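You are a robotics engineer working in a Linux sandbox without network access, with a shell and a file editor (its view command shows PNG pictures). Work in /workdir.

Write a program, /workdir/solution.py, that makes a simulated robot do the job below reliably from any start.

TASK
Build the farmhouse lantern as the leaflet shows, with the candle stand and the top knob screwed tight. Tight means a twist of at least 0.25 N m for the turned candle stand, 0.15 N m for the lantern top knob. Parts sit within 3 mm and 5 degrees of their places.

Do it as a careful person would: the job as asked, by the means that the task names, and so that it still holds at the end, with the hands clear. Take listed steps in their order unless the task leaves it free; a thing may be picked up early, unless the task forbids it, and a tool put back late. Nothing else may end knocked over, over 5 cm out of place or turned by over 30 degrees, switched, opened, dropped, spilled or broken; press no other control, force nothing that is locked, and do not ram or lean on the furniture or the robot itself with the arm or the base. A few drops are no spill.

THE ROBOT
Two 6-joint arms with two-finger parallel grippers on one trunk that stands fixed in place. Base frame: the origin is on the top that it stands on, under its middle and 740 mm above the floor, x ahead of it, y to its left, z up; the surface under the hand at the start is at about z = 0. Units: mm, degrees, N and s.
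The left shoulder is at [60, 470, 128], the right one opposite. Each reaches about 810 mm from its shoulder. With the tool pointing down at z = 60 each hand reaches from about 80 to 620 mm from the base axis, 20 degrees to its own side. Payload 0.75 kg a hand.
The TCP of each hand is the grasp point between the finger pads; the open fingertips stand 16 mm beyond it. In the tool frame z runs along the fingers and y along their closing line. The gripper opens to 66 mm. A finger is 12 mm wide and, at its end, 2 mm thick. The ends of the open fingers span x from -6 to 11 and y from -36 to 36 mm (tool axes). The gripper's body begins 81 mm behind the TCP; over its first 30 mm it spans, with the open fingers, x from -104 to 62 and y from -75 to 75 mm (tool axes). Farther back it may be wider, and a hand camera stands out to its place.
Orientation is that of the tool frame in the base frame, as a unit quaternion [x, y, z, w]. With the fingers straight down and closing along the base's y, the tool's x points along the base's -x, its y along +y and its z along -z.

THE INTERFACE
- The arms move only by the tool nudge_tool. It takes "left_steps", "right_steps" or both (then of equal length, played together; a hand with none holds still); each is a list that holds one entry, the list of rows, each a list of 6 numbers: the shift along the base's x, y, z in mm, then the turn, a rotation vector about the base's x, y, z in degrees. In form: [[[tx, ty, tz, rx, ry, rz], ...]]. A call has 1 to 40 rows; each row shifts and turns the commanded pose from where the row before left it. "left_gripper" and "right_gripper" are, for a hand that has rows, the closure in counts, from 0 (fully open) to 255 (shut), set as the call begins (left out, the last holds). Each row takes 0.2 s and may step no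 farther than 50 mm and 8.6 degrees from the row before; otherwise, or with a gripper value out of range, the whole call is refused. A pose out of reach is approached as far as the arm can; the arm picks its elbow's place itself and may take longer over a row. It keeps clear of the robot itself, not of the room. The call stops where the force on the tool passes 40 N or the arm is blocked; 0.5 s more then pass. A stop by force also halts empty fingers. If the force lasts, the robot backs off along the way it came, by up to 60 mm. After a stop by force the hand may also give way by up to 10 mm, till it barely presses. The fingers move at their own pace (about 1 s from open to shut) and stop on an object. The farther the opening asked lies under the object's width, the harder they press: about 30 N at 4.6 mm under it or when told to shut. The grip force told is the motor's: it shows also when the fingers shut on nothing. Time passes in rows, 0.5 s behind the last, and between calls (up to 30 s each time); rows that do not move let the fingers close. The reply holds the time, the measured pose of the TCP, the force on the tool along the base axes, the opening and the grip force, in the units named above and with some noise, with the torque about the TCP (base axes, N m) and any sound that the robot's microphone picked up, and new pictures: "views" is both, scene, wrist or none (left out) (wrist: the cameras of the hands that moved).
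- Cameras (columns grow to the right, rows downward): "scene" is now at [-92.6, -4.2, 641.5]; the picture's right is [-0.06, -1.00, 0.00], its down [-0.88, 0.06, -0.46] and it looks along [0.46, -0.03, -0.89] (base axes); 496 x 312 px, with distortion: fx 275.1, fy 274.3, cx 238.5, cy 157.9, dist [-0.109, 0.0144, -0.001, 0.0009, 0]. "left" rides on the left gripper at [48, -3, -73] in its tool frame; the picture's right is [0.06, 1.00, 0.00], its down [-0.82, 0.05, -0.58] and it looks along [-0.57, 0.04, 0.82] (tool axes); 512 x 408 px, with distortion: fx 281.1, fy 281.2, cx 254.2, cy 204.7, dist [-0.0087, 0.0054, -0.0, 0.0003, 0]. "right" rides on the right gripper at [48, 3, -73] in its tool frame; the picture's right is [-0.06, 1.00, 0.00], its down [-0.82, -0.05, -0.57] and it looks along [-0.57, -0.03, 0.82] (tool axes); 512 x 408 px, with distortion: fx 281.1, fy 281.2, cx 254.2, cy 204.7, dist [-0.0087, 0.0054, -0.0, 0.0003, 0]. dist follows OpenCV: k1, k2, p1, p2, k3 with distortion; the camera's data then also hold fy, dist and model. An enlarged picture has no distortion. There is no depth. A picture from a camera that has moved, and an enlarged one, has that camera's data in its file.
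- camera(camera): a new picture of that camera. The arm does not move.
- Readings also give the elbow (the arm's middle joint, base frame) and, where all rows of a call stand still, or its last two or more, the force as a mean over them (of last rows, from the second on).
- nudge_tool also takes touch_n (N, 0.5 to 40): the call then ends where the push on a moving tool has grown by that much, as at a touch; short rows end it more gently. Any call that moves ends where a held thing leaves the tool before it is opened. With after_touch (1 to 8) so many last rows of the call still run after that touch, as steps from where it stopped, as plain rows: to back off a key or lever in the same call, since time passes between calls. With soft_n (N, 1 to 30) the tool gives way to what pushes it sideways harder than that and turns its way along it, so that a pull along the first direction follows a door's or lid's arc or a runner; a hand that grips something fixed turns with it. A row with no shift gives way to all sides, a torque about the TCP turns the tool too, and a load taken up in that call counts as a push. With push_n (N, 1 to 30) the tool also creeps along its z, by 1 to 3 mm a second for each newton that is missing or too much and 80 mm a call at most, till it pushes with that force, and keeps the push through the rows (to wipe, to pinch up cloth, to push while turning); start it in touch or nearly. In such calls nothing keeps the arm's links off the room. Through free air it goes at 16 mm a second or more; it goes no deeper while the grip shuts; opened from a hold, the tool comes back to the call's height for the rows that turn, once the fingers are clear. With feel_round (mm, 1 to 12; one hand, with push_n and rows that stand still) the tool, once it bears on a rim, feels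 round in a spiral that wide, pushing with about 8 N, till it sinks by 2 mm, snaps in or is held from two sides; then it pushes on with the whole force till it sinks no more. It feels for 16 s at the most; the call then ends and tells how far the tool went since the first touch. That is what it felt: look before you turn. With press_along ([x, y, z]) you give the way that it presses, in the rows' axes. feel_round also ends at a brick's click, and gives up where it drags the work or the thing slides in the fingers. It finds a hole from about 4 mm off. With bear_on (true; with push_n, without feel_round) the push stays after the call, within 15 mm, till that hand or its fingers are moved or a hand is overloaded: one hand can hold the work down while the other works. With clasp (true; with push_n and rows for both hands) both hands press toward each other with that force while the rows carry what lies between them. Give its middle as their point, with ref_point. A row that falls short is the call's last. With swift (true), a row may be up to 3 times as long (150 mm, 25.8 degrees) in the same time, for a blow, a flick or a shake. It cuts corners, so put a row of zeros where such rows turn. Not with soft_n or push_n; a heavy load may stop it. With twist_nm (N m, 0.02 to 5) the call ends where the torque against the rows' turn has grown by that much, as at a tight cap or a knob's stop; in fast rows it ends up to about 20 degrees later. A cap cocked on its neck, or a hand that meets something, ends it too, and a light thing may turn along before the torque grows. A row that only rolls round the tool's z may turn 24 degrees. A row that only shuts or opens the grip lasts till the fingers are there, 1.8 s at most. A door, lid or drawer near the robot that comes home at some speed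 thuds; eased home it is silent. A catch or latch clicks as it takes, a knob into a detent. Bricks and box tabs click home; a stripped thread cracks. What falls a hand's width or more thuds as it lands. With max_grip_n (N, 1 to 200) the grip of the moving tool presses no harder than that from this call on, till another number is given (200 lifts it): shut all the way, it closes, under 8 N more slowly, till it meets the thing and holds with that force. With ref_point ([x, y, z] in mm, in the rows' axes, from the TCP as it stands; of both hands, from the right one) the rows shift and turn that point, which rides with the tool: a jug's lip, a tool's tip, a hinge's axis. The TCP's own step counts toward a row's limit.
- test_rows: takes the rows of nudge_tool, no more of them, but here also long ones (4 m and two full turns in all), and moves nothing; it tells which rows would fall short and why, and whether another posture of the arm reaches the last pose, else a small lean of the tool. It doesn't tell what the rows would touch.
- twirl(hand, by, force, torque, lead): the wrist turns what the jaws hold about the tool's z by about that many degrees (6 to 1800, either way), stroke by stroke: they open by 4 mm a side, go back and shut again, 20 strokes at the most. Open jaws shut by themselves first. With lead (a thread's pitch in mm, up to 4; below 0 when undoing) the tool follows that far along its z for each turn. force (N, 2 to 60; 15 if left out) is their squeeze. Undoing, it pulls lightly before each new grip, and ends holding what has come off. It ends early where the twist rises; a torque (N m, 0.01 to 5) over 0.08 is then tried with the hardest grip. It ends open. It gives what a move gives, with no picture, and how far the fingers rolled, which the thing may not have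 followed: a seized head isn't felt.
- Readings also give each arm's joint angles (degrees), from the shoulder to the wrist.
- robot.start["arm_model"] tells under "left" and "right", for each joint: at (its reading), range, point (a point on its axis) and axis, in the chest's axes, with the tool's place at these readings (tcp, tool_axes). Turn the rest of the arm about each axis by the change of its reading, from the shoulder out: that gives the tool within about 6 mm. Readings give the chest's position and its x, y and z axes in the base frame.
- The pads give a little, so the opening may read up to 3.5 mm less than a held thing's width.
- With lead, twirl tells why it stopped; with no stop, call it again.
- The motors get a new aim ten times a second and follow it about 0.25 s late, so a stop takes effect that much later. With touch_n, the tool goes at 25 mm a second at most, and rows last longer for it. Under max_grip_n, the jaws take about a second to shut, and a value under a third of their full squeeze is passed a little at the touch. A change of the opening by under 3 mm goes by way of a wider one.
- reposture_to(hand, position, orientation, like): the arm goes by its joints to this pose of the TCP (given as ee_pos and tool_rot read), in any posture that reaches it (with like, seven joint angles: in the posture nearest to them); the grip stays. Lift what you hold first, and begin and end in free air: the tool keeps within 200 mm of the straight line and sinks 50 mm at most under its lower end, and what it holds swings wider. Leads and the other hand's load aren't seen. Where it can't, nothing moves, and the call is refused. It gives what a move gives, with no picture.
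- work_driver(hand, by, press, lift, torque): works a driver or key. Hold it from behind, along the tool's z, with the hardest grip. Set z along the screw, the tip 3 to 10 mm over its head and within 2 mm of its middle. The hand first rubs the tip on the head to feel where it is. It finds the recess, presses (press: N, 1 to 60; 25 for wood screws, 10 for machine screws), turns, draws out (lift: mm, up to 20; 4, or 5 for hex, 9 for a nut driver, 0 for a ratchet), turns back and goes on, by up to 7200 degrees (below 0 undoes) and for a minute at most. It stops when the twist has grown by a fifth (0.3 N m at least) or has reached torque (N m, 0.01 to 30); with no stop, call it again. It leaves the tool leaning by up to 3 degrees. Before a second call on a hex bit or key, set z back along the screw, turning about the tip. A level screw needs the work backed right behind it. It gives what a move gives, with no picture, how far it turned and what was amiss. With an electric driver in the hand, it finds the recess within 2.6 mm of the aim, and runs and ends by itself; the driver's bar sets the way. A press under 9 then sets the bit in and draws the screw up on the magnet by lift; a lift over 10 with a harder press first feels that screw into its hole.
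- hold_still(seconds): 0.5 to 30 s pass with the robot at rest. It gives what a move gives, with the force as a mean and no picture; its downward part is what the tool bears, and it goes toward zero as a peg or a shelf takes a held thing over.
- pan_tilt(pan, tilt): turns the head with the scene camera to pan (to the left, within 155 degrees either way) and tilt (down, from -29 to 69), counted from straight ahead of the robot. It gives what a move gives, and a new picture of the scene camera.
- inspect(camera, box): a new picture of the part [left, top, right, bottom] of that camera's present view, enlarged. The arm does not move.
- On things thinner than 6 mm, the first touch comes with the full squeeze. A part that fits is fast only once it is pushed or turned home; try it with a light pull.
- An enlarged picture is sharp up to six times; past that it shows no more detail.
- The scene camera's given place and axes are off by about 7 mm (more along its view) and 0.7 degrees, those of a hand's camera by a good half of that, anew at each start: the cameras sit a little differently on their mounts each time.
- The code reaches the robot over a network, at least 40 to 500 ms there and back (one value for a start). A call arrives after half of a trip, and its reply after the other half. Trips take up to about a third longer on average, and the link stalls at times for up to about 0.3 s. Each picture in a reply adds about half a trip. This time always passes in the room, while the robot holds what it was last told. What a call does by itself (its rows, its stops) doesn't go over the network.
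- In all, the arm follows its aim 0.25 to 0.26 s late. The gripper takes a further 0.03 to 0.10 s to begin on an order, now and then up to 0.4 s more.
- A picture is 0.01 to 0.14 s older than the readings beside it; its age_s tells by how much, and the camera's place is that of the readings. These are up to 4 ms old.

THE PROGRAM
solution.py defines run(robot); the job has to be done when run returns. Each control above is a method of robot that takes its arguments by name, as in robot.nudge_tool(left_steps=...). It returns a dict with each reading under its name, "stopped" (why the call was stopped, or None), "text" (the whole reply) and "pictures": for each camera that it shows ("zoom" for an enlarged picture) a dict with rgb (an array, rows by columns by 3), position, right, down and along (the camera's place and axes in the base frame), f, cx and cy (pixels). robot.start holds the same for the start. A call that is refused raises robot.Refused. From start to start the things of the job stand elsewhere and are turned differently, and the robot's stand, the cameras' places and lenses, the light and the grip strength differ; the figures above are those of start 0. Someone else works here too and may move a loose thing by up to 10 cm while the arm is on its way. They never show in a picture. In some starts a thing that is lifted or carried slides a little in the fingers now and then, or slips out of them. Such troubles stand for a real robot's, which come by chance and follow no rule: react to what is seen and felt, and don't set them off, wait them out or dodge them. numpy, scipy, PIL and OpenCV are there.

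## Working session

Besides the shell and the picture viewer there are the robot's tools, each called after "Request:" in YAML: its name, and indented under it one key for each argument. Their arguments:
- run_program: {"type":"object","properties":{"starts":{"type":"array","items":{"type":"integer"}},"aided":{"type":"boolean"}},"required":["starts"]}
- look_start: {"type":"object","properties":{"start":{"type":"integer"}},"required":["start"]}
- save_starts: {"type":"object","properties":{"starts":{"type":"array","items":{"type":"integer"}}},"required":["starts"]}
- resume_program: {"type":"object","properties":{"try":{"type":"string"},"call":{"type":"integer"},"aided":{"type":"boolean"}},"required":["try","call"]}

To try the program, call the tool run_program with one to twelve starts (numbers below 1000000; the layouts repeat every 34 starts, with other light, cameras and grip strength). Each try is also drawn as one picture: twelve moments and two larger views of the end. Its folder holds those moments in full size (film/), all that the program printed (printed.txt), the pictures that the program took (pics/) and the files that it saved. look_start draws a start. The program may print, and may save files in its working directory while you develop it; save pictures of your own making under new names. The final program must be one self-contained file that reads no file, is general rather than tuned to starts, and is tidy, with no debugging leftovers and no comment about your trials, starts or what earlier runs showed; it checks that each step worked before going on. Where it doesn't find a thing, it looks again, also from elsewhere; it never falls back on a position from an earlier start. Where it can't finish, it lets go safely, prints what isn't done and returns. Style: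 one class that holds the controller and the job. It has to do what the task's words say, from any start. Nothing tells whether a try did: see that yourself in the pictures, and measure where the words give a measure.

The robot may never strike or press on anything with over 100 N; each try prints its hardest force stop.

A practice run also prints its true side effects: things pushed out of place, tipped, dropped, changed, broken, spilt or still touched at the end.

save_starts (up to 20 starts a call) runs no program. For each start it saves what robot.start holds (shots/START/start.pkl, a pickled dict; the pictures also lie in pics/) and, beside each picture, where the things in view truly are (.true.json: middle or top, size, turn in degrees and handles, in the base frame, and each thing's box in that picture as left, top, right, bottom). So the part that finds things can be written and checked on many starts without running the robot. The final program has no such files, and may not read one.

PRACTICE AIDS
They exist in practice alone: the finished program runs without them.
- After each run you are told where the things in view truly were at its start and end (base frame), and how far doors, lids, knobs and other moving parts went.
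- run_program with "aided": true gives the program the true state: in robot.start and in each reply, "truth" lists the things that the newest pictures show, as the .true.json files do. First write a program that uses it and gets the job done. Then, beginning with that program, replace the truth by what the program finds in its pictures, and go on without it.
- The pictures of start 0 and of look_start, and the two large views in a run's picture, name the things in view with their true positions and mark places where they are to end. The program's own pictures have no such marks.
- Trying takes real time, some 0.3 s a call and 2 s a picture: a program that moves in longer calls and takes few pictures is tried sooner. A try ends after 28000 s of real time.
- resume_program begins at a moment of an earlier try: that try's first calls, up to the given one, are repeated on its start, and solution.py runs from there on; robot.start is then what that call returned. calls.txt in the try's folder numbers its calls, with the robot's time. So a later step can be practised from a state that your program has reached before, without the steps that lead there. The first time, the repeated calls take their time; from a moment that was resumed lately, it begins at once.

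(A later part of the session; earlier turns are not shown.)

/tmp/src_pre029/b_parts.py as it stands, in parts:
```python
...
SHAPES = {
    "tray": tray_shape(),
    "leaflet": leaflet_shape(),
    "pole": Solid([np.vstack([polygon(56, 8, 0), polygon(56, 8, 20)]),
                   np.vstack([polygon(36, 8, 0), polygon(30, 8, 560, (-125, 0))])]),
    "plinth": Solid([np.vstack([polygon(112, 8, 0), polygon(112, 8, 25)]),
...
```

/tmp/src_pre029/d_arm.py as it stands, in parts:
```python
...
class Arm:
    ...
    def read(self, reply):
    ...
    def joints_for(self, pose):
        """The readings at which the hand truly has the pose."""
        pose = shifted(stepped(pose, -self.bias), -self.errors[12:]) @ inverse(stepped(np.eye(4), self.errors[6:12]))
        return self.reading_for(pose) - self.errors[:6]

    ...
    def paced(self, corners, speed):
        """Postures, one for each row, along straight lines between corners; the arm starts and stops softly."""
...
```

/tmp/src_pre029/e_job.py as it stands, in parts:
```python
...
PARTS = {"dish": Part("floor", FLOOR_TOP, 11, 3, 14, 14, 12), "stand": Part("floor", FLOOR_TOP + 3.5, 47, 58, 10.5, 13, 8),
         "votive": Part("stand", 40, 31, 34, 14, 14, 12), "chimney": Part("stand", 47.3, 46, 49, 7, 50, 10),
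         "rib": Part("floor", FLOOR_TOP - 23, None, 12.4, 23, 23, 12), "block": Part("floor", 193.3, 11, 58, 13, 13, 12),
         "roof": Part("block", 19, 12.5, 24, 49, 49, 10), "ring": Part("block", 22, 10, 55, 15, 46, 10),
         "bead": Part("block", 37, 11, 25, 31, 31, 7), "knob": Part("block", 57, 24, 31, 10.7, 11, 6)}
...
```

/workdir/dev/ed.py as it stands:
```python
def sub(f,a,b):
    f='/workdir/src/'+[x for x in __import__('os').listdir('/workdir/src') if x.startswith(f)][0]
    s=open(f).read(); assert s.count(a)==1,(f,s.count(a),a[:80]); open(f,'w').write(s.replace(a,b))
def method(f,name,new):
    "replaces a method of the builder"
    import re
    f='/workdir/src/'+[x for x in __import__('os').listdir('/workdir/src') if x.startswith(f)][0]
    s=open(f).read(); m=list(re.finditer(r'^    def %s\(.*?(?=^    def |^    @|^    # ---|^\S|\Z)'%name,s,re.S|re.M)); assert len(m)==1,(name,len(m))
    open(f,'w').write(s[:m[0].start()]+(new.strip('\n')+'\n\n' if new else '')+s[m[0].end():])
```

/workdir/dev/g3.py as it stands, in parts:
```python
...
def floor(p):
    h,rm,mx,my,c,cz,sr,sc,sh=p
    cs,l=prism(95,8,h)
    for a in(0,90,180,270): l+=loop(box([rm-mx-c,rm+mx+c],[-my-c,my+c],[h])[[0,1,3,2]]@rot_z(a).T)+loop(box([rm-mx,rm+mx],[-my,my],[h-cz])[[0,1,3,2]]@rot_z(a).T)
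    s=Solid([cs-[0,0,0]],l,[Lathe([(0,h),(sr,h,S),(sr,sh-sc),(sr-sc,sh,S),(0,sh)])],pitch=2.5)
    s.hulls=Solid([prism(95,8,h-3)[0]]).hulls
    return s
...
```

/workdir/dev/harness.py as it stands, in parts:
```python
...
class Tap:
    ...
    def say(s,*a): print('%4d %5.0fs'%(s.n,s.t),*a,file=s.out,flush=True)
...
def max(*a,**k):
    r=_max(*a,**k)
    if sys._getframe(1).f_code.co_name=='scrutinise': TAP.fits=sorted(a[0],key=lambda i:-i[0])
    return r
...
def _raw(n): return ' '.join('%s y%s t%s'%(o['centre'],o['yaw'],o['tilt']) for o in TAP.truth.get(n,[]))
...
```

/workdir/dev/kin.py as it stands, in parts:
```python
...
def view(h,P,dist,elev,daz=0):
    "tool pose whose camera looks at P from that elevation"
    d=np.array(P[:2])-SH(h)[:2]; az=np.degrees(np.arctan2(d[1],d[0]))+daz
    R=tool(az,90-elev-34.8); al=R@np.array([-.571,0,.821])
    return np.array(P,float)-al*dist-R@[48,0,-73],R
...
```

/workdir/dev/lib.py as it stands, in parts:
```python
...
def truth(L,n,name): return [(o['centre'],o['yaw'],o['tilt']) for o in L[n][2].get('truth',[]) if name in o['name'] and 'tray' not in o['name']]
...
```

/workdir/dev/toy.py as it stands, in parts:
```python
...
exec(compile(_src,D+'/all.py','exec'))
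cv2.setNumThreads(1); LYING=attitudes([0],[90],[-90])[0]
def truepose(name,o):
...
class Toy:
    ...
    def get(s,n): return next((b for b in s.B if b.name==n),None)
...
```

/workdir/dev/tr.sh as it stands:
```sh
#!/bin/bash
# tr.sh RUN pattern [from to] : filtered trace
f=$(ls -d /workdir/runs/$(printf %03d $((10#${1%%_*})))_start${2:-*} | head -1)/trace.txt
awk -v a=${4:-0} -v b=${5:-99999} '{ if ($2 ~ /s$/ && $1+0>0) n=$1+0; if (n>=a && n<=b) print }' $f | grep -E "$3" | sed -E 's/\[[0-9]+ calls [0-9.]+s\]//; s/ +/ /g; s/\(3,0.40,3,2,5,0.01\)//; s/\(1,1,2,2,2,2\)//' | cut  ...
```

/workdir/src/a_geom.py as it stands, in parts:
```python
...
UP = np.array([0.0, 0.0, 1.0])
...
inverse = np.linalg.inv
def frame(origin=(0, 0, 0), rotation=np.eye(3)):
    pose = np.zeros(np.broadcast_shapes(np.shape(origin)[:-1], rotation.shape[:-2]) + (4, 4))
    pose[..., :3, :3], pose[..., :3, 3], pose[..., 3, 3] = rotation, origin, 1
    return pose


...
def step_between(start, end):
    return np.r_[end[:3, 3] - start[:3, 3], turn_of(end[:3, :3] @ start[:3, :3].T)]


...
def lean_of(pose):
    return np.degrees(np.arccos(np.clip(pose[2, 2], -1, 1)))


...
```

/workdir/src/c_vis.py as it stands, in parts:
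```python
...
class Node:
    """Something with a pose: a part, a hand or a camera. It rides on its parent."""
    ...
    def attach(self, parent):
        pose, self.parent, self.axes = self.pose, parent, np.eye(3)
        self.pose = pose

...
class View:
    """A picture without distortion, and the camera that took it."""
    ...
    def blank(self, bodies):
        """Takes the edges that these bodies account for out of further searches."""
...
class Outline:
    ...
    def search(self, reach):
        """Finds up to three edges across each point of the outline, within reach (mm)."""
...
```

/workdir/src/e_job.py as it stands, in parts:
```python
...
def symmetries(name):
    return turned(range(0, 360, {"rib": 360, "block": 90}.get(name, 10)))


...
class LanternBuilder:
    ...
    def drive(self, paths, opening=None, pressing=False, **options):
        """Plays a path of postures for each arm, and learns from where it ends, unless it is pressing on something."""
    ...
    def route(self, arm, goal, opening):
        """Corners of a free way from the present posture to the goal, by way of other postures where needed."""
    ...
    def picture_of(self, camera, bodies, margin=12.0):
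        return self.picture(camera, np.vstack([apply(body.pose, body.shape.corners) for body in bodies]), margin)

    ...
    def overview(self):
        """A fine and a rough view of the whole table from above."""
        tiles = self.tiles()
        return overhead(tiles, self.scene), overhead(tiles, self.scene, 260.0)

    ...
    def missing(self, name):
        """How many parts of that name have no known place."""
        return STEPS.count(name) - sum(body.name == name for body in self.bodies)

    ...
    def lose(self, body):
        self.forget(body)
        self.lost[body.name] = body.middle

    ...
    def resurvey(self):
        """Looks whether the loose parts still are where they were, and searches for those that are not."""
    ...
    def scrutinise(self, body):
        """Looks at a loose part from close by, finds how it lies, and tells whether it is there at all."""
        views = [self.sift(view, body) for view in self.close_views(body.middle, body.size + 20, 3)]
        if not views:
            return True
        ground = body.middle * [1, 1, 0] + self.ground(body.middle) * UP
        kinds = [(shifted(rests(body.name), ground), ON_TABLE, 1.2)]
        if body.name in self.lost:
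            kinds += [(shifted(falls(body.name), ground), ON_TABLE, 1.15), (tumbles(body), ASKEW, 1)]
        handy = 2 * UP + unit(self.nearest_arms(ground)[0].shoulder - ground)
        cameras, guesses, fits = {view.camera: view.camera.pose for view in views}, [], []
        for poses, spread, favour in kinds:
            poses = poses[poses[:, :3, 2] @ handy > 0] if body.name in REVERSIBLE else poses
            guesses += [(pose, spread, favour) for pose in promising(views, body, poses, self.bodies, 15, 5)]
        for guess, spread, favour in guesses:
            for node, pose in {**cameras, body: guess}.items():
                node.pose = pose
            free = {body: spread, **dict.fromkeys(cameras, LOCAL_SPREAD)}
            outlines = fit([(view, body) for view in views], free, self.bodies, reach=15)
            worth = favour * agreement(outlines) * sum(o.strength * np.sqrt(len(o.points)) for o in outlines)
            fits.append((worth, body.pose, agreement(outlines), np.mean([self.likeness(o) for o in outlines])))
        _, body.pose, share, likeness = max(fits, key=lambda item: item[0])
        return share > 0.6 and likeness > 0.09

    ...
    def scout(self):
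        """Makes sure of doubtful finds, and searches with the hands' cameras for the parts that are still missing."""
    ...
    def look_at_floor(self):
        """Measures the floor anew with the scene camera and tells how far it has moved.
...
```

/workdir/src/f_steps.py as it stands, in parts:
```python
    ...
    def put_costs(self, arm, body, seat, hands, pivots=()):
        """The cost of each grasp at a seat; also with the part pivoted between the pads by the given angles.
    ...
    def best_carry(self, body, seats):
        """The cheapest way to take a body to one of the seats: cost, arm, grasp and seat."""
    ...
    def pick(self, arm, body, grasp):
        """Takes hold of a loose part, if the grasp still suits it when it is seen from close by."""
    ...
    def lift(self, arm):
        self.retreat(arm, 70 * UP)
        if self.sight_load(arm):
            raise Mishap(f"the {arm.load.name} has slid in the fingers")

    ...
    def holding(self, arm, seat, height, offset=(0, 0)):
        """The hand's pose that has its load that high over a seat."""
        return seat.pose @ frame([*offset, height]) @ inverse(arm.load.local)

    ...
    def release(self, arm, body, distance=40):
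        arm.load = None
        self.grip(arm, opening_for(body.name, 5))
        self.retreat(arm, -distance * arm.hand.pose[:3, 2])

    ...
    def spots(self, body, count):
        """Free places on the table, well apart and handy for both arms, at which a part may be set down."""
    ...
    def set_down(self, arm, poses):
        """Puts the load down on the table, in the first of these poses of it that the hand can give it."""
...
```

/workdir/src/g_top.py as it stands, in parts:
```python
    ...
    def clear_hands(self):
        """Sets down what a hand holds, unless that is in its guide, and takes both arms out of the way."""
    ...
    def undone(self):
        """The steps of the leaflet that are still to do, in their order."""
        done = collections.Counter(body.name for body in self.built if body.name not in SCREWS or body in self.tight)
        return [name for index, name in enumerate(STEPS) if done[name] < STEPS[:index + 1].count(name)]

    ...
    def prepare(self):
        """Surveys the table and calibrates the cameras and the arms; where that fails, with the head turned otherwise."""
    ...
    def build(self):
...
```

View /workdir/pics/m.png

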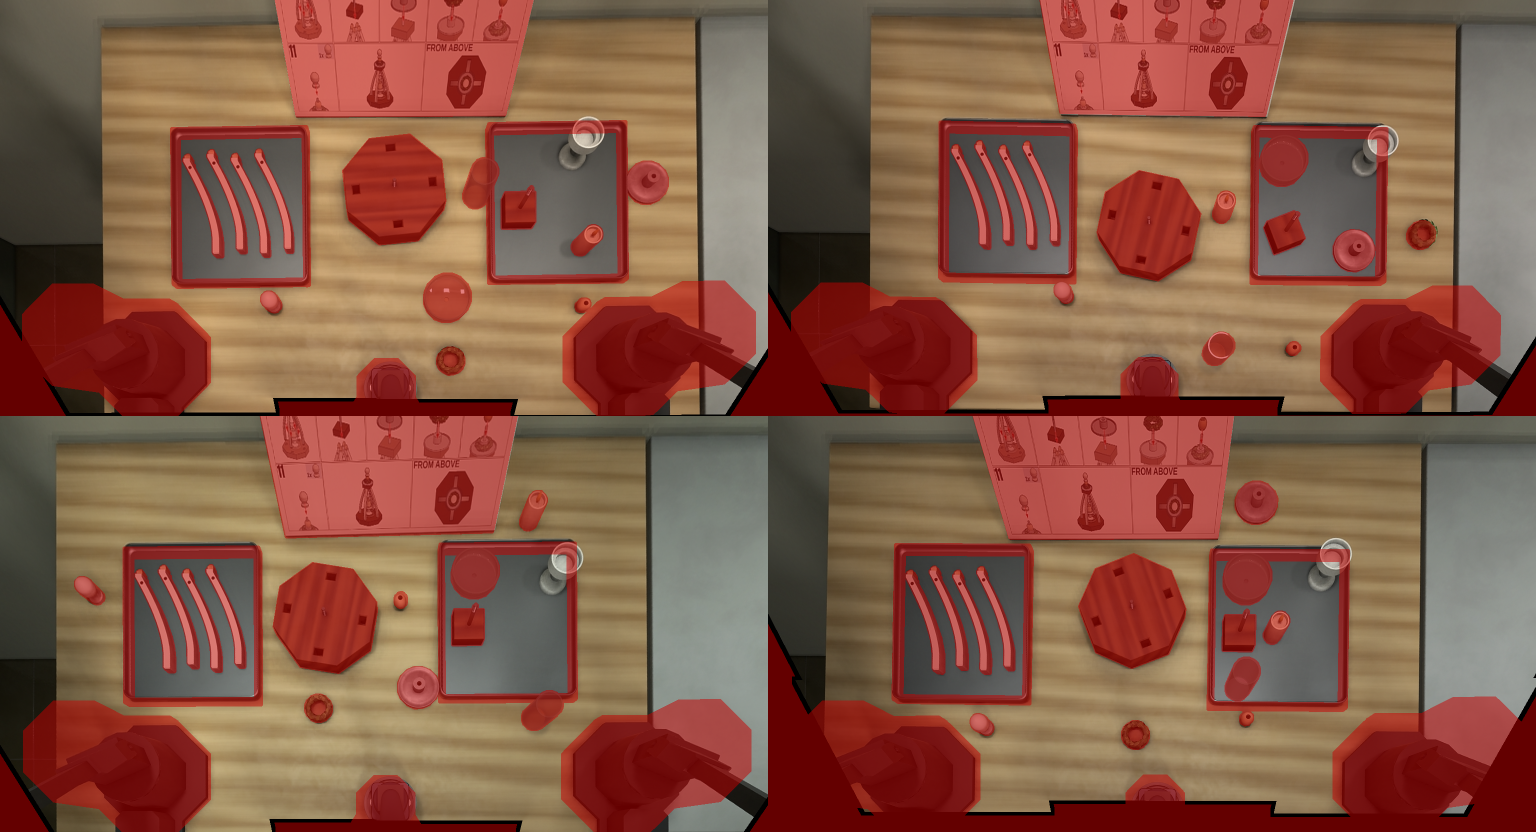

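```bash
cd /workdir && grep -h END runs/028_start*/trace.txt && python3 - <<'E'
import sys; sys.path.insert(0,'/workdir/dev')
from ed import *
method('e','sift','''
    def sift(self, view, sought=None):
        """The view without the edges of the known things, but for those on which a part may lie."""
        spared = [sought, *self.trays] + [self.floor] * bool(self.lost)
        view.blank([body for body in self.screens if body not in spared])
        return view
''')
E
cat > dev/x9.py <<'E'
FLOORS={0: [384.0, 6.0], 1: [392.0, -12.0], 2: [287.0, 127.0], 3: [180.0, -90.0], 4: [303.0, 66.0], 5: [333.0, 87.0], 6: [311.0, 9.0], 7: [368.0, 125.0], 8: [404.0, 39.0], 9: [263.0, 11.0], 10: [334.0, 93.0], 11: [379.0, 90.0], 12: [393.0, -23.0], 13: [389.0, 54.0], 14: [344.0, 146.0], 15: [372.0, -6.0], 16: [233.0, 89.0]}
def layout(b):
    if 'K' in globals(): return K
    return int(os.getcwd().split('start')[-1].split('/')[0]) if 'start' in os.getcwd() else -1
def scrutiny(b):
    "every part as if it were lost, and then the best false finds"
    for body in list(b.loose)[3:]:
        p=body.pose; b.lost[body.name]=body.middle
        try: b.scrutinise(body)
        except Mishap as e: TAP.say('SCR failed',e)
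        TAP.say('SCR',body.name,step_between(p,body.pose)); body.pose=p; b.lost.clear()
    b.clear_hands(); view=b.sift(b.overview()[0])
    for name in ('chimney','dish','ring','knob','bead','votive'):
        b.lost[name]=b.floor.place; like,body=b.search(view,name)
        if body:
            try: TAP.say('FALSE',name,like,b.scrutinise(body))
            except Mishap as e: TAP.say('SCR failed',e)
        b.lost.clear()
    b.clear_hands()
def drops(b,names,seed):
    rng=np.random.default_rng(seed)
    for name in names:
        if time.time()-TAP.t0>2150: break
        try:
            body=next((x for x in b.loose if x.name==name),None)
            if body is None: continue
            z={'dish':29,'stand':33,'votive':73,'chimney':80,'block':193,'roof':212,'ring':215,'bead':230,'knob':250}.get(name)
            seats=b.seats('rib') if z is None else [Node(name,frame(z*UP),parent=b.floor)]
            cost,arm,grasp,seat=b.best_carry(body,seats)
            if arm is None: continue
            b.pick(arm,body,grasp); b.lift(arm); turns=symmetries(name)
            seat.local=seat.local@turns[b.put_costs(arm,body,seat.pose,turns@inverse(body.local)).argmin()]
            path=arm.paced(b.route(arm,arm.joints_for(b.holding(arm,seat,PARTS[name].clear+19)),arm.opening),.8)
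            k=max(int(rng.uniform(.0,.4)*len(path)),1); b.drive({arm:path[:k]})
            TAP.say('DROP',name,'from',body.place,'lean %.0f'%lean_of(body.pose),k,len(path))
            arm.load=None; b.drive({arm:path[k:k+6]},min(arm.opening+9,66)); b.lose(body); arm.aim=arm.joints
        except Mishap as e: TAP.say('DROP failed',name,e)
        for attempt in range(3):
            try:
                b.clear_hands(); b.look_at_floor(); b.resurvey(); b.scout()
                if not attempt: TAP.say('LANDED',name,_raw(name))
                found=[x for x in b.loose if x.name==name]
                if not found or b.missing(name): break
                body=found[-1]; spots=b.spots(body,5)
                cost,arm,grasp,seat=b.best_carry(body,[Node(name,p) for p in spots])
                if arm is None:
                    cost,arm,grasp,seat=b.best_carry(body,seats); TAP.say('NO SPOT',name,cost)
                    if arm is None: break
                    b.pick(arm,body,grasp); TAP.say('GRIPPED',name); b.release(arm,body); body.attach(None); b.clear_hands(); break
                b.pick(arm,body,grasp); b.lift(arm); b.set_down(arm,[seat.pose]); b.clear_hands(); b.picture_of(b.scene,[body]); TAP.say('RIGHTED',name,body.middle,_raw(name)); break
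            except Mishap as e: TAP.say('RETRY',name,e)
        b.lost.pop(name,None); b.ghosts=[]
        if b.missing(name): b.fixtures.append(Node(name,frame([2000,0,0]),SHAPES[name]))
def main(b):
    k=layout(b)
    if 'K' not in globals():
        c=TAP.truth['floor'][0]['centre'][:2]; k=next((k for k in FLOORS if np.linalg.norm(np.subtract(FLOORS[k],c))<1.5),-1)
    if k in(7,8,10): b.prepare()
    if k==7: scrutiny(b); drops(b,['rib','votive','knob','rib','block','bead','stand','chimney'],1)
    elif k==8: drops(b,['bead','rib','chimney','stand','knob','rib','votive','block','roof','dish','ring'],2)
    elif k==10: drops(b,['rib','block','ring','rib','knob','chimney','bead','votive','stand','rib','roof'],3)
    else: b.build(); print('undone',b.undone())
E
sed -i 's/^    return int(os.getcwd.*$/    return -1/' dev/x9.py
(timeout 560 python3 dev/toy.py 7 1 0 x9 > /tmp/toy_a.txt 2>&1 &); timeout 560 python3 dev/toy.py 9 2 0.2 > /tmp/toy_b.txt 2>&1; tail -3 /tmp/toy_?.txt | cut -c1-300; grep -E 'scrutinise|SCR|FALSE|TOY|Error|RIGHTED|RETRY|NO SPOT|work_on.*MISHAP|END' runs/901_start7/trace.txt runs/902_start9/trace.txt -h | sed -E 's/ +/ /g' | cut -c1-250
```

```text
 820  1972s END real 2060s cpu 248s rss 277 MB
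 980  1906s END real 2263s cpu 345s rss 305 MB
 899  1925s END real 2098s cpu 323s rss 277 MB
 946  1623s END real 1854s cpu 322s rss 339 MB
1013  2224s END real 2434s cpu 395s rss 310 MB
1037  2060s END real 2323s cpu 374s rss 317 MB
 839  1605s END real 1924s cpu 261s rss 272 MB
1110  2166s END real 2466s cpu 390s rss 332 MB
 948  1746s END real 2111s cpu 327s rss 273 MB
 956  2055s END real 2261s cpu 323s rss 278 MB
 56 133s scrutinise stand -> True [7 calls 0.9s] [ 452.1 -331.1 31. ] lean 0 head 153 (w20.8 l0 a0.83 k0.39)| [446.0, -327.0, 31.0] y-46 t0
 63 159s scrutinise roof -> True [7 calls 1.1s] [243.9 -61.5 9. ] lean 0 head -116 (w16.0 l0 a0.86 k0.45)| [238.0, -58.0, 9.0] y-112 t0
 72 192s scrutinise rib -> True [9 calls 19.9s] [386.9 411.2 12. ] lean 90 head 0 (w18.0 l90 a0.77 k0.48) (w17.3 l90 a0.77 k0.48) (w15.1 l90 a0.78 k0.48) (w15.0 l90 a0.78 k0.48)| [370.0, 466.0, 12.0] y-90 t90 [378.0, 419.0, 12.0] y-90 t90 [370.0, 372
 72 192s SCR rib [ 0.1 -0. -0. 0. -0. 0.1]
 80 218s scrutinise stand -> True [8 calls 6.0s] [ 452.1 -331.1 31. ] lean 0 head 146 (w21.1 l0 a0.84 k0.40) (w13.4 l1 a0.73 k0.35) (w13.3 l1 a0.74 k0.35) (w12.1 l2 a0.69 k0.35)| [446.0, -327.0, 31.0] y-46 t0
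 80 218s SCR stand [-0. -0. 0. -0. 0. -0.7]
 87 243s scrutinise roof -> True [7 calls 2.4s] [243.9 -61.8 9. ] lean 0 head -124 (w15.3 l0 a0.86 k0.34) (w14.7 l0 a0.86 k0.34) (w12.9 l0 a0.87 k0.34) (w12.9 l0 a0.86 k0.34)| [238.0, -58.0, 9.0] y-112 t0
 87 243s SCR roof [-0.1 -0.3 0. 0. -0. -3.9]
 94 266s scrutinise block -> True [7 calls 7.1s] [ 355.9 -159.4 13.5] lean 0 head -147 (w25.5 l0 a0.94 k0.52) (w25.5 l0 a0.94 k0.52) (w25.5 l0 a0.94 k0.52) (w25.4 l0 a0.94 k0.52)| [350.0, -155.0, 38.0] y-90 t0
 94 266s SCR block [-1.5 0.5 0. -0. -0. 90. ]
 101 292s scrutinise votive -> True [7 calls 3.2s] [ 577.1 -285.1 28.5] lean 0 head 129 (w16.2 l0 a0.87 k0.42) (w13.6 l0 a0.88 k0.42) (w13.6 l0 a0.87 k0.42) (w13.6 l0 a0.87 k0.42)| [571.0, -281.0, 28.0] y-41 t0
 101 292s SCR votive [-3.7 1.8 0. -0. -0. -2.5]
 108 315s scrutinise dish -> True [7 calls 2.7s] [ 464.2 -173.9 12. ] lean 0 head 116 (w20.9 l0 a0.86 k0.37) (w20.0 l0 a0.86 k0.37) (w18.5 l1 a0.90 k0.38) (w13.9 l4 a0.75 k0.34)| [458.0, -170.0, 12.0] y0 t0
 108 315s SCR dish [-3.1 2.5 0. -0. 0. 3.5]
 114 332s scrutinise chimney -> True [6 calls 3.2s] [ 180.6 -295. 31. ] lean 0 head 96 (w25.3 l0 a0.99 k0.39) (w11.4 l3 a0.72 k0.29) (w10.6 l4 a0.70 k0.27) (w10.6 l4 a0.71 k0.28)| [175.0, -291.0, 31.0] y-120 t0
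 114 332s SCR chimney [-0.7 3.1 0. 0. -0. 0.7]
 121 353s scrutinise ring -> True [7 calls 3.2s] [200.9 137.6 6.6] lean 0 head 69 (w20.8 l0 a1.00 k0.62) (w20.0 l0 a1.00 k0.62) (w17.4 l0 a1.00 k0.63) (w17.4 l0 a1.00 k0.63)| [195.0, 142.0, 7.0] y-38 t0
 121 353s SCR ring [ 0.3 -0.4 0. -0. 0. 4.1]
 128 380s scrutinise knob -> True [7 calls 5.3s] [432.4 590.2 20.3] lean 0 head -39 (w16.4 l0 a0.96 k0.39) (w13.7 l0 a0.95 k0.40) (w13.6 l0 a0.95 k0.40) (w13.5 l0 a0.96 k0.39)| [427.0, 594.0, 20.0] y89 t0
 128 380s SCR knob [0.7 0.2 0. 0. 0. 0.1]
 137 410s scrutinise bead -> True [9 calls 3.5s] [411.1 -25.8 10. ] lean 0 head 72 (w16.8 l0 a0.99 k0.55) (w14.0 l0 a0.99 k0.55) (w13.8 l0 a0.98 k0.54) (w7.9 l90 a0.84 k0.34)| [405.0, -22.0, 10.0] y-73 t0
 137 410s SCR bead [-0.9 0.7 0. -0. 0. 3.2]
 158 452s scrutinise chimney -> False [8 calls 4.1s] [489.6 -85.8 32. ] lean 67 head 84 (w0.2 l67 a0.10 k0.04) (w0.2 l71 a0.08 k0.04) (w0.1 l62 a0.07 k0.04) (w0.1 l65 a0.06 k0.04)| [175.0, -291.0, 31.0] y-120 t0
 158 452s FALSE chimney 0.0937333133071661 False
 165 475s scrutinise dish -> False [7 calls 3.8s] [ 464.6 -173.9 12. ] lean 0 head 41 (w3.3 l0 a0.91 k0.06) (w3.2 l0 a0.91 k0.06) (w2.5 l14 a0.64 k0.07) (w2.3 l14 a0.60 k0.07)| [458.0, -170.0, 12.0] y0 t0
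 165 475s FALSE dish 0.06428574025630951 False
 173 503s scrutinise ring -> False [8 calls 3.2s] [200.9 138.1 8. ] lean 0 head 140 (w0.1 l0 a0.86 k0.00) (w0.1 l0 a0.91 k0.00) (w0.0 l75 a0.19 k0.00) (w0.0 l76 a0.15 k0.00)| [195.0, 142.0, 7.0] y-38 t0
 173 503s FALSE ring 0.0079051609698494 False
 181 531s scrutinise knob -> False [8 calls 3.3s] [ 184.9 -288.9 44.3] lean 90 head -78 (w1.7 l90 a0.44 k0.10) (w1.0 l9 a0.40 k0.07) (w1.0 l9 a0.38 k0.07) (w0.8 l88 a0.36 k0.05)| [427.0, 594.0, 20.0] y89 t0
 181 531s FALSE knob 0.11023489404675134 False
 187 550s scrutinise bead -> False [6 calls 2.6s] [ 597.3 -304.4 10. ] lean 0 head 177 (w0.0 l0 a0.04 k0.00) (w0.0 l90 a0.02 k0.00) (w0.0 l90 a0.00 k0.00) (w0.0 l90 a0.01 k0.00)| [405.0, -22.0, 10.0] y-73 t0
 187 550s FALSE bead 0.0017999411748904246 False
 193 568s scrutinise votive -> False [6 calls 3.5s] [ 499.9 -135.5 20.7] lean 90 head 0 (w1.7 l90 a0.35 k0.09) (w1.2 l87 a0.35 k0.08) (w1.0 l90 a0.31 k0.05) (w0.9 l90 a0.29 k0.05)| [571.0, -281.0, 28.0] y-41 t0
 193 568s FALSE votive 0.01333640041281882 False
 205 590s TOY set rib [371.8 270.9 78.1] [371.8 270.9 12. ] 90.0
 227 622s scrutinise rib -> True [7 calls 20.4s] [377.5 267.2 12. ] lean 90 head -16 (w20.8 l90 a0.88 k0.50) (w18.2 l90 a0.89 k0.51) (w18.2 l90 a0.88 k0.51) (w18.1 l90 a0.88 k0.51)| [370.0, 466.0, 12.0] y-90 t90 [378.0, 419.0, 12.0] y-90 t90 [370.0, 
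 235 651s scrutinise roof -> True [8 calls 2.9s] [243.9 -61.6 9. ] lean 0 head -99 (w15.5 l0 a0.87 k0.34) (w14.8 l0 a0.87 k0.34) (w12.9 l0 a0.87 k0.35) (w12.8 l0 a0.86 k0.34)| [238.0, -58.0, 9.0] y-112 t0
 235 651s NO SPOT rib 5.071485729433453
 243 670s TOY set rib [371.8 270.9 12. ] [371.8 270.9 12. ] 90.0
 259 698s TOY set votive [ 538.9 -129.4 93.4] [ 538.9 -129.4 28.5] 0.0
 281 730s scrutinise rib -> True [7 calls 19.9s] [377.6 267.2 12. ] lean 90 head -16 (w19.8 l90 a0.86 k0.51) (w17.3 l90 a0.86 k0.51) (w17.3 l90 a0.86 k0.51) (w17.2 l90 a0.86 k0.51)| [370.0, 466.0, 12.0] y-90 t90 [378.0, 419.0, 12.0] y-90 t90 [370.0, 
 290 761s scrutinise roof -> True [9 calls 3.6s] [244. -61.5 9. ] lean 0 head -121 (w16.1 l0 a0.86 k0.41) (w15.4 l0 a0.86 k0.41) (w13.5 l0 a0.86 k0.41) (w13.2 l0 a0.85 k0.40)| [238.0, -58.0, 9.0] y-112 t0
 297 783s scrutinise votive -> True [7 calls 3.9s] [ 545. -133.4 28.5] lean 0 head 146 (w13.8 l0 a0.83 k0.37) (w11.7 l0 a0.83 k0.38) (w11.6 l0 a0.83 k0.38) (w11.6 l0 a0.83 k0.38)| [539.0, -129.0, 28.0] y-10 t0
 310 807s TOY set votive [154. 34.1 26. ] [154. 34.1 28.5] 0.0
 314 816s RIGHTED votive [160. 30. 28.5] [154.0, 34.0, 28.0] y32 t0
 325 833s TOY set knob [427.8 590.7 90.5] [427.8 590.7 20.3] 0.0
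 347 863s scrutinise roof -> True [7 calls 3.5s] [243.9 -61.8 9. ] lean 0 head -77 (w15.8 l0 a0.87 k0.32) (w15.2 l0 a0.87 k0.32) (w13.3 l0 a0.88 k0.32) (w13.3 l0 a0.88 k0.32)| [238.0, -58.0, 9.0] y-112 t0
 357 901s scrutinise knob -> True [10 calls 5.5s] [433.2 586.8 20.3] lean 0 head -121 (w16.5 l0 a0.95 k0.40) (w13.8 l0 a0.95 k0.41) (w13.7 l0 a0.94 k0.41) (w13.7 l0 a0.95 k0.41)| [428.0, 591.0, 20.0] y88 t0
 371 934s TOY set knob [243.8 33.9 17.5] [243.8 33.9 20.3] 0.0
 375 943s RIGHTED knob [250. 30. 20.3] [244.0, 34.0, 20.0] y-102 t0
 386 960s TOY set rib [342. 265.2 93.5] [342. 265.2 12. ] 90.0
 408 990s scrutinise rib -> False [7 calls 18.3s] [435.2 258.4 12.6] lean 72 head -5 (w2.0 l72 a0.36 k0.17) (w1.6 l65 a0.30 k0.17) (w1.2 l81 a0.24 k0.15) (w1.1 l90 a0.23 k0.11)| [370.0, 466.0, 12.0] y-90 t90 [378.0, 419.0, 12.0] y-90 t90 [341.0, 270.
 417 1024s scrutinise roof -> True [9 calls 3.3s] [243.9 -61.5 9. ] lean 0 head -120 (w16.0 l0 a0.86 k0.46) (w15.3 l0 a0.86 k0.46) (w13.3 l0 a0.86 k0.45) (w13.3 l0 a0.86 k0.45)| [238.0, -58.0, 9.0] y-112 t0
 427 1063s scrutinise rib -> True [7 calls 20.8s] [347.8 261.3 12.9] lean 90 head -26 (w5.6 l90 a0.64 k0.24) (w4.5 l90 a0.53 k0.22) (w3.5 l90 a0.47 k0.21) (w2.6 l90 a0.40 k0.17)| [370.0, 466.0, 12.0] y-90 t90 [378.0, 419.0, 12.0] y-90 t90 [341.0, 270
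 427 1063s NO SPOT rib 6.309868536834639
 433 1077s RETRY rib the rib is not where it was
 456 1114s scrutinise roof -> True [7 calls 3.0s] [243.9 -61.6 9. ] lean 0 head -111 (w15.7 l0 a0.88 k0.34) (w15.1 l0 a0.88 k0.34) (w13.2 l0 a0.88 k0.34) (w13.1 l0 a0.88 k0.34)| [238.0, -58.0, 9.0] y-112 t0
 466 1144s scrutinise rib -> False [6 calls 13.9s] [232.7 400.8 14.9] lean 108 head -88 (w3.6 l108 a0.34 k0.21) (w3.4 l99 a0.35 k0.22) (w2.1 l111 a0.27 k0.17) (w1.9 l90 a0.22 k0.17)| [370.0, 466.0, 12.0] y-90 t90 [378.0, 419.0, 12.0] y-90 t90 [341.0,
 474 1164s scrutinise rib -> False [6 calls 17.3s] [432.7 250.6 8. ] lean 97 head 26 (w1.2 l97 a0.26 k0.13) (w1.2 l90 a0.21 k0.15) (w1.1 l90 a0.18 k0.17) (w1.0 l93 a0.22 k0.13)| [370.0, 466.0, 12.0] y-90 t90 [378.0, 419.0, 12.0] y-90 t90 [341.0, 270.
 482 1182s scrutinise rib -> False [6 calls 16.8s] [226.9 441. 9.2] lean 73 head 93 (w6.9 l73 a0.51 k0.30) (w6.8 l117 a0.51 k0.31) (w6.6 l115 a0.50 k0.30) (w4.6 l70 a0.45 k0.25)| [370.0, 466.0, 12.0] y-90 t90 [378.0, 419.0, 12.0] y-90 t90 [341.0, 270
 490 1203s scrutinise rib -> False [6 calls 18.8s] [228.4 372.3 9.6] lean 115 head 88 (w3.8 l115 a0.38 k0.22) (w3.4 l108 a0.36 k0.20) (w3.3 l78 a0.34 k0.12) (w2.9 l79 a0.31 k0.11)| [370.0, 466.0, 12.0] y-90 t90 [378.0, 419.0, 12.0] y-90 t90 [341.0, 2
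 500 1232s scrutinise rib -> False [7 calls 16.1s] [238.2 523.3 3. ] lean 74 head -17 (w2.6 l74 a0.35 k0.20) (w2.3 l73 a0.29 k0.21) (w2.1 l90 a0.28 k0.18) (w1.9 l111 a0.23 k0.18)| [370.0, 466.0, 12.0] y-90 t90 [378.0, 419.0, 12.0] y-90 t90 [341.0, 27
 512 1268s scrutinise rib -> True [7 calls 18.5s] [526.6 365.1 8. ] lean 104 head 76 (w12.4 l104 a0.70 k0.14) (w11.1 l77 a0.66 k0.13) (w8.8 l94 a0.58 k0.10) (w5.5 l80 a0.36 k0.10)| [370.0, 466.0, 12.0] y-90 t90 [378.0, 419.0, 12.0] y-90 t90 [341.0, 2
 512 1268s NO SPOT rib inf
 522 1284s TOY set block [ 352.7 -151.6 81.8] [ 352.7 -151.6 13.5] 0.0
 56 137s scrutinise stand -> True [6 calls 0.9s] [ 210.4 -312.2 31. ] lean 0 head -153 (w19.3 l0 a0.84 k0.35)| [204.0, -308.0, 31.0] y-136 t0
 62 150s scrutinise roof -> False [6 calls 0.7s] [ 225.4 -428.2 13. ] lean 0 head -139 (w14.8 l0 a0.86 k0.06)| [219.0, -424.0, 13.0] y-120 t0
 73 183s scrutinise roof -> False [8 calls 0.8s] [ 383.1 -545.3 9. ] lean 0 head 77 (w0.0 l0 a0.00 k0.00)| [219.0, -424.0, 13.0] y-120 t0
 82 205s scrutinise roof -> False [6 calls 0.9s] [149. 201.7 9. ] lean 0 head -60 (w0.0 l0 a0.02 k0.00)| [219.0, -424.0, 13.0] y-120 t0
 91 231s scrutinise roof -> False [7 calls 1.5s] [493.4 213.4 9. ] lean 0 head -88 (w0.0 l0 a0.05 k0.01)| [219.0, -424.0, 13.0] y-120 t0
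 101 264s scrutinise roof -> False [7 calls 1.0s] [ 409.5 -269.2 13. ] lean 0 head 134 (w0.3 l0 a0.17 k0.02)| [219.0, -424.0, 13.0] y-120 t0
 109 281s scrutinise roof -> True [6 calls 0.7s] [ 225.4 -428. 13. ] lean 0 head 178 (w14.8 l0 a0.84 k0.18)| [219.0, -424.0, 13.0] y-120 t0
 171 348s TOY dropped stand [355.1 115.8 27. ] 0.0
 172 351s work_on stand MISHAP the stand slipped out of the fingers 
 195 385s scrutinise stand -> True [7 calls 8.4s] [361.7 112. 27. ] lean 0 head 73 (w21.2 l0 a0.83 k0.40) (w12.5 l2 a0.70 k0.34) (w12.1 l2 a0.68 k0.34) (w11.9 l2 a0.68 k0.34)| [355.0, 116.0, 27.0] y0 t0
 203 407s scrutinise roof -> True [8 calls 3.1s] [ 225.4 -428.2 13. ] lean 0 head -164 (w15.2 l0 a0.85 k0.22) (w14.5 l0 a0.85 k0.22) (w12.9 l0 a0.86 k0.23) (w12.9 l0 a0.85 k0.23)| [219.0, -424.0, 13.0] y-120 t0
 396 741s TOY dropped rib [ 66.6 -26.3 8. ] 90.0
 397 750s work_on rib MISHAP the rib slipped out of the fingers 
 423 783s scrutinise rib -> True [7 calls 9.5s] [ 72.7 -30. 8. ] lean 90 head -128 (w15.0 l90 a0.83 k0.39) (w13.2 l90 a0.83 k0.39) (w13.2 l90 a0.83 k0.39) (w7.9 l90 a0.52 k0.33)| [320.0, 366.0, 12.0] y-90 t90 [328.0, 319.0, 12.0] y-90 t90 [320.0, 272
 430 803s scrutinise roof -> True [7 calls 2.3s] [ 225.5 -428.2 13. ] lean 0 head -164 (w15.4 l0 a0.85 k0.23) (w14.8 l0 a0.85 k0.23) (w13.1 l0 a0.85 k0.22) (w13.0 l0 a0.85 k0.21)| [219.0, -424.0, 13.0] y-120 t0
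 577 1033s TOY dropped rib [342.9 300.1 12. ] 90.0
 578 1042s work_on rib MISHAP the rib slipped out of the fingers 
 604 1076s scrutinise rib -> True [8 calls 14.7s] [349.2 296.3 12. ] lean 90 head -124 (w20.0 l90 a0.88 k0.50) (w17.4 l90 a0.88 k0.50) (w9.5 l88 a0.58 k0.41) (w9.2 l90 a0.53 k0.38)| [348.0, 301.0, 12.0] y146 t90 [231.0, 28.0, 106.0] y-165 t0 [286.0, 
 611 1095s scrutinise roof -> True [7 calls 3.7s] [ 225.5 -428.2 13. ] lean 0 head -157 (w15.0 l0 a0.85 k0.22) (w14.4 l0 a0.85 k0.22) (w12.7 l0 a0.85 k0.22) (w12.7 l0 a0.85 k0.22)| [219.0, -424.0, 13.0] y-120 t0
 654 1158s TOY dropped block [ 270.6 -333.4 13.5] 0.0
 655 1161s work_on block MISHAP the block slipped out of the fingers 
 681 1187s scrutinise roof -> True [7 calls 3.0s] [ 225.4 -428.2 13. ] lean 0 head -164 (w15.2 l0 a0.85 k0.22) (w14.5 l0 a0.85 k0.22) (w12.9 l0 a0.86 k0.23) (w12.9 l0 a0.85 k0.23)| [219.0, -424.0, 13.0] y-120 t0
 687 1201s scrutinise block -> True [6 calls 8.8s] [ 276.9 -337.6 13.5] lean 0 head -167 (w24.9 l0 a0.97 k0.41) (w24.9 l0 a0.97 k0.41) (w24.8 l0 a0.97 k0.41) (w24.8 l0 a0.97 k0.41)| [271.0, -333.0, 38.0] y15 t0
 808 1359s TOY dropped bead [449.1 -76.3 12.3] 90.0
 809 1364s work_on bead MISHAP the bead slipped out of the fingers 
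 831 1402s scrutinise bead -> True [7 calls 3.7s] [455.7 -80.3 12.3] lean 90 head -120 (w14.3 l90 a0.99 k0.52) (w14.3 l90 a0.99 k0.52) (w14.3 l90 a0.99 k0.52) (w12.8 l90 a1.00 k0.53)| [449.0, -76.0, 12.0] y60 t90
 840 1422s TOY dropped bead [392.8 -37. 10. ] 0.0
 841 1425s work_on bead MISHAP the bead slipped out of the fingers 
 863 1455s scrutinise bead -> True [7 calls 3.6s] [399.4 -41. 10. ] lean 0 head 119 (w17.2 l0 a0.99 k0.56) (w14.5 l0 a0.99 k0.57) (w14.4 l0 a0.99 k0.57) (w14.4 l0 a0.99 k0.56)| [393.0, -37.0, 10.0] y0 t0
 875 1476s TOY dropped bead [410.2 -86.5 10. ] 0.0
 876 1481s work_on bead MISHAP the bead slipped out of the fingers 
 899 1521s scrutinise bead -> True [8 calls 3.0s] [416.7 -90.4 10. ] lean 0 head 115 (w17.2 l0 a0.99 k0.56) (w8.5 l90 a0.87 k0.36) (w8.3 l90 a0.87 k0.35) (w8.2 l90 a0.85 k0.35)| [410.0, -86.0, 10.0] y0 t0tail: option used in invalid context -- 3
```

```bash
cd /workdir && python3 - <<'E'
import sys; sys.path.insert(0,'/workdir/dev')
from ed import *
sub('e','return share > 0.6 and likeness > 0.09','return share > 0.6 and likeness > 0.55 * SURE[body.name]')
s=open('/workdir/dev/toy.py').read()
s=s.replace("cv2.setNumThreads(1);","cv2.setNumThreads(1); View.contrast=lambda *a:1;")
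open('/workdir/dev/toy.py','w').write(s)
E
W=200 dev/tr.sh 28 45 '.' 770 830 | grep -v travel | head -50; W=200 dev/tr.sh 28 45 'lower|wiggle|observe|rel|MISHAP' 470 563 | head -60
```

```text
 771 1459s observe left ring (1,1,2,2,2,1) -> agree 0.71 clar 0.10 bias [-0.8 -2.1 -0.1 0.3 -0.1 0.5] body [-0.5 -0.6 -0.1 -0.5 0.3 -0. ]
 s:vot 0.84/51 l:rib 0.91/54 s:rib 0.97/75 s:rib 0.94/51 s:rib 0.94/53 l:rib 1.00/16 s:rib 0.93/43 l:blo 0.97/36 l:blo 0.84/103 s:blo 0.92/156 l:roo 0.99/80 l:roo 0.93/150 s:roo 0.96/158 l:rin 0.79/10
 rel [ 0.7 0.4 224.1] true [ 1. 0. 223.] tilt 0.4/0 yaw -21.0
 771 1459s shows left ring -> True 
 771 1459s seated ring ring 2.30 -> True [0.9 0. 0.2] lean 0.5
 771 1459s put left ring -> 
 771 1459s work_on ring -> 
 771 1459s ==== CHECKPOINT ring real 1827s cpu 324s
 772 1459s look_at_floor -> 0.85 [333.2 88.7] 56.3 s:flo 0.63/312 s:sta 0.66/219
 772 1459s best_carry bead (bead) -> (5.08,left,[-5.2 1.4 20.1],bead) 
 775 1473s sight_part left bead 20 -> . moved [ 0.9 1.8 1.8 -0.2 0.3 0. ] l:bea 0.93/81 like 0.41
 776 1475s settle left [ 222.5 -119.3 41.4] 2.50 -> [-0.1 -0.1 -3.3 -0. 0.1 -0.2]
 777 1475s sight_part left bead 4 (.) -> . moved [-0.7 -0. 0.6 -0.1 0.1 0.1] l:bea 0.89/71 like 0.39
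 779 1479s settle left [ 239.4 -124.2 26.5] 1.50 -> [-0.1 -0.1 2.5 -0.1 -0.2 0. ]
 780 1482s grip left 0 -> (3.2, 33.1)
 780 1482s pick left bead [-5.2 1.4 20.1] MISHAP the fingers did not get hold of the bead 
 780 1482s work_on bead MISHAP the fingers did not get hold of the bead 
 781 1483s grip left 15.20 -> (15.3, 0.0)
 783 1494s clear_hands -> 
 784 1494s look_at_floor -> 0.17 [333.4 88.6] 56.3 s:flo 0.58/312 s:sta 0.69/219
 785 1494s glimpse ring (0.70,0.70,1,0.70,0.70,0.70) -> (0.09,110,[-0.1 -0.1 22.4]) 
 790 1502s observe left ring (1,1,2,2,2,1) -> agree 0.71 clar 0.11 bias [-1.2 -1.5 0.7 0.2 -0.2 0.5] body [-0. -0.2 0.6 0.9 -0.4 0. ]
 l:flo 0.88/40 l:dis 0.47/38 l:sta 0.68/63 l:vot 0.78/81 s:vot 0.94/47 l:chi 0.88/105 s:rib 0.99/71 l:rib 0.84/111 s:rib 0.94/51 l:rib 0.91/70 s:rib 0.92/53 l:rib 0.74/43 s:rib 0.88/43 l:blo 0.98/48 l
 rel [ -1. 0.9 224.4] true [ 1. 0. 223.] tilt 1.1/0 yaw -21.0
 790 1502s shows left ring -> True 
 791 1509s examine ring -> True 
 791 1509s review -> 
 791 1509s search_seats bead -> 
 803 1509s lose bead -> 
 803 1509s search . bead -> (0.30,bead) [ 306.7 -153.4 14. ] lean 0 | [315.0, -143.0, 14.0] y153.0 t0
 803 1509s resurvey -> knob[155. 324. 20.]/0 bead[ 307. -153. 14.]/0 MISSING []
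 803 1509s scout -> knob[155. 324. 20.]/0 bead[ 307. -153. 14.]/0 MISSING []
 803 1509s recover -> 
 804 1509s look_at_floor -> 0.96 [333.3 88.7] 56.3 s:flo 0.59/312 s:sta 0.65/219
 804 1509s best_carry bead (bead) -> (3.14,left,[-2.6 2.6 20.9],bead) 
 807 1525s sight_part left bead 20 -> . moved [-0.1 0.1 2. -0. 0.2 -0. ] l:bea 0.94/96 like 0.44
 808 1528s settle left [ 293.1 -139.7 45.3] 2.50 -> [-1.4 -0.8 0.2 0.1 -0. -0. ]
 809 1528s sight_part left bead 4 (.) -> . moved [-0.7 0.5 0.3 -0.1 0.1 -0. ] l:bea 0.96/91 like 0.43
 813 1536s settle left [ 303.3 -150.1 27.2] 1.50 -> [ 0.8 -2.8 6.6 -0.6 -0.5 -0.5]
 814 1538s grip left 0 -> (0.0, 25.6)
 814 1538s pick left bead [-2.6 2.6 20.9] MISHAP the fingers did not get hold of the bead 
 814 1538s work_on bead MISHAP the fingers did not get hold of the bead 
 815 1539s grip left 12.00 -> (11.8, 0.0)
 817 1552s clear_hands -> 
 818 1552s look_at_floor -> 0.11 [333.4 88.7] 56.3 s:flo 0.58/312 s:sta 0.68/219
 819 1552s glimpse ring (0.70,0.70,1,0.70,0.70,0.70) -> (0.10,111,[-0.4 0.3 22.8]) 
 824 1560s observe left ring (1,1,2,2,2,1) -> agree 0.74 clar 0.11 bias [-1.3 -1.4 0.6 0.1 -0.3 0.5] body [-0.1 -0.1 0.2 0.3 -0. 0. ]
 l:flo 0.95/42 l:dis 0.46/39 l:sta 0.74/65 l:vot 0.74/78 s:vot 0.92/48 l:chi 0.85/102 s:rib 1.00/71 l:rib 0.83/109 s:rib 0.94/51 l:rib 0.93/71 s:rib 0.75/52 l:rib 0.72/43 s:rib 0.83/42 l:blo 0.98/50 l
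 rel [ -0.9 1. 224.4] true [ 1. 0. 223.] tilt 1.5/0 yaw -21.0
 824 1560s shows left ring -> True 
 472 961s observe left rib  -> agree 0.85 clar 0.29 bias [-3.6 -3.7 1.3 -0.7 -0.8 0.3] body [-1.8 0. 1. -0.3 1.7 -0. ]
 rel [ 12.1 -47. 132.7] true [ 21. -66. 131.] tilt 1.6/1 yaw -70.0
 476 972s lower left rib 10.41 0.06 -> 25.09 xy [2.2 0.4] F [-1.3 1.9 6.7] rel [ 14.1 -45.2 130.8] true [ 24. -65. 129.] tilt 1.2/3 yaw -71.0
 479 978s wiggle left rib 8.41 [ 0. -0.] -> 24.53 xy [4. 0.7] F [-0.1 -0.4 7.9] rel [ 14.3 -45.9 129.9] true [ 23. -65. 129.] tilt 1.8/3 yaw -71.0
 482 978s observe left rib  -> agree 0.84 clar 0.28 bias [-0.9 0. -1.2 0.3 -0.8 0. ] body [ 2.3 -0.1 -0.7 0.3 -1.6 -0. ]
 rel [ 18. -43.2 127.6] true [ 23. -65. 129.] tilt 3.3/3 yaw -71.0
 490 986s observe left rib  -> agree 0.83 clar 0.29 bias [-1.7 -1. 0.1 -0.1 -0.7 -0.1] body [-0.5 0. 0. -0.2 0.2 -0. ]
 rel [ 13.3 -44.8 132.5] true [ 20. -65. 133.] tilt 0.7/1 yaw -71.0
 497 1002s lower left rib 9.69 0.06 -> 22.28 xy [3.3 1.7] F [-1. 1.6 7.6] rel [ 16.1 -45.6 128. ] true [ 23. -66. 129.] tilt 1.1/1 yaw -71.0
 500 1008s wiggle left rib 7.69 [-0.1 1.5] -> 22.86 xy [4.9 2.3] F [-1.6 3.5 8. ] rel [ 16.2 -46. 128.2] true [ 23. -67. 129.] tilt 1.7/1 yaw -71.0
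 503 1008s observe left rib  -> agree 0.73 clar 0.19 bias [-3.5 -0.8 -1.5 -0. -0.6 -0.1] body [-3.3 0.4 2.2 -0.5 0.6 -0. ]
 rel [ 10.8 -46.5 128.1] true [ 23. -67. 129.] tilt 1.6/1 yaw -71.0
 511 1016s observe left rib  -> agree 0.80 clar 0.24 bias [-4.6 -4.3 -0.5 0.7 -0.5 -0.1] body [ 0.5 0.1 -0.5 -0.1 0.6 -0. ]
 rel [ 14.3 -48. 134. ] true [ 27. -64. 134.] tilt 0.8/1 yaw -70.0
 516 1027s lower left rib 10.95 0.06 -> 24.12 xy [ 2.1 -0.3] F [-1.5 3.5 6. ] rel [ 14.1 -45. 129.8] true [ 28. -60. 129.] tilt 1.1/1 yaw -70.0
 519 1033s wiggle left rib 8.95 [ 0.1 -1.5] -> 24.07 xy [ 3.2 -0.1] F [-0.6 2.9 7.4] rel [ 14.2 -44.4 129.3] true [ 28. -60. 128.] tilt 1.7/2 yaw -71.0
 522 1033s observe left rib  -> agree 0.86 clar 0.30 bias [-4.7 -2.8 -0.3 -0.2 0.1 -0. ] body [ 0.6 -0.4 0.3 -0. 1. -0. ]
 rel [ 15.4 -42.8 129.6] true [ 28. -60. 128.] tilt 2.2/2 yaw -71.0
 530 1040s observe left rib  -> agree 0.80 clar 0.28 bias [-2. -1.2 0.2 -0.2 -0.1 0.2] body [ 1.6 0.1 -2.9 0.5 -1. -0. ]
 rel [ 18.6 -42.5 133.2] true [ 27. -60. 134.] tilt 1.2/2 yaw -70.0
 536 1052s lower left rib 11 0.06 -> 22.50 xy [1.5 3.3] F [-0.6 2. 4. ] rel [ 17.2 -42.7 128.1] true [ 26. -60. 129.] tilt 1.0/2 yaw -71.0
 539 1058s wiggle left rib 9 [-0.2 3. ] -> 23.68 xy [2.6 3.5] F [-1.2 4.8 5. ] rel [ 17.3 -43. 129. ] true [ 26. -61. 129.] tilt 1.4/2 yaw -71.0
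 542 1058s observe left rib  -> agree 0.88 clar 0.31 bias [-1.7 -2.1 0.8 0.1 0.3 -0.3] body [-2.2 0.6 2.2 -0.9 -0.2 -0. ]
 rel [ 14.8 -43.4 131.2] true [ 26. -61. 128.] tilt 1.8/2 yaw -71.0
 550 1066s observe left rib  -> agree 0.88 clar 0.31 bias [-3. -1.8 -0.3 0.1 -0.2 -0.4] body [ 1.1 -0.5 -0.7 0.3 0.7 -0. ]
 rel [ 15.8 -42.7 132. ] true [ 27. -60. 131.] tilt 0.3/1 yaw -70.0
 556 1079s lower left rib 11 0.06 -> 24.27 xy [ 3. -2.1] F [-1.2 2.5 7.2] rel [ 12.2 -46.7 130. ] true [ 24. -63. 129.] tilt 1.0/2 yaw -71.0
 559 1084s wiggle left rib 9 [ 0.2 -3. ] -> 24.41 xy [ 4.4 -1.5] F [-0.4 2.8 9.7] rel [ 12.4 -47.6 130. ] true [ 25. -64. 129.] tilt 1.6/2 yaw -71.0
 562 1084s observe left rib  -> agree 0.87 clar 0.31 bias [-3.8 -1.3 1.5 0.2 -0.1 0. ] body [-0.2 0. 0.2 0.3 0.8 -0. ]
 rel [ 12. -47.6 132.2] true [ 25. -64. 129.] tilt 0.6/2 yaw -71.0
 563 1090s put left rib MISHAP the rib does not go in 
 563 1090s work_on rib MISHAP the rib does not go in 
```

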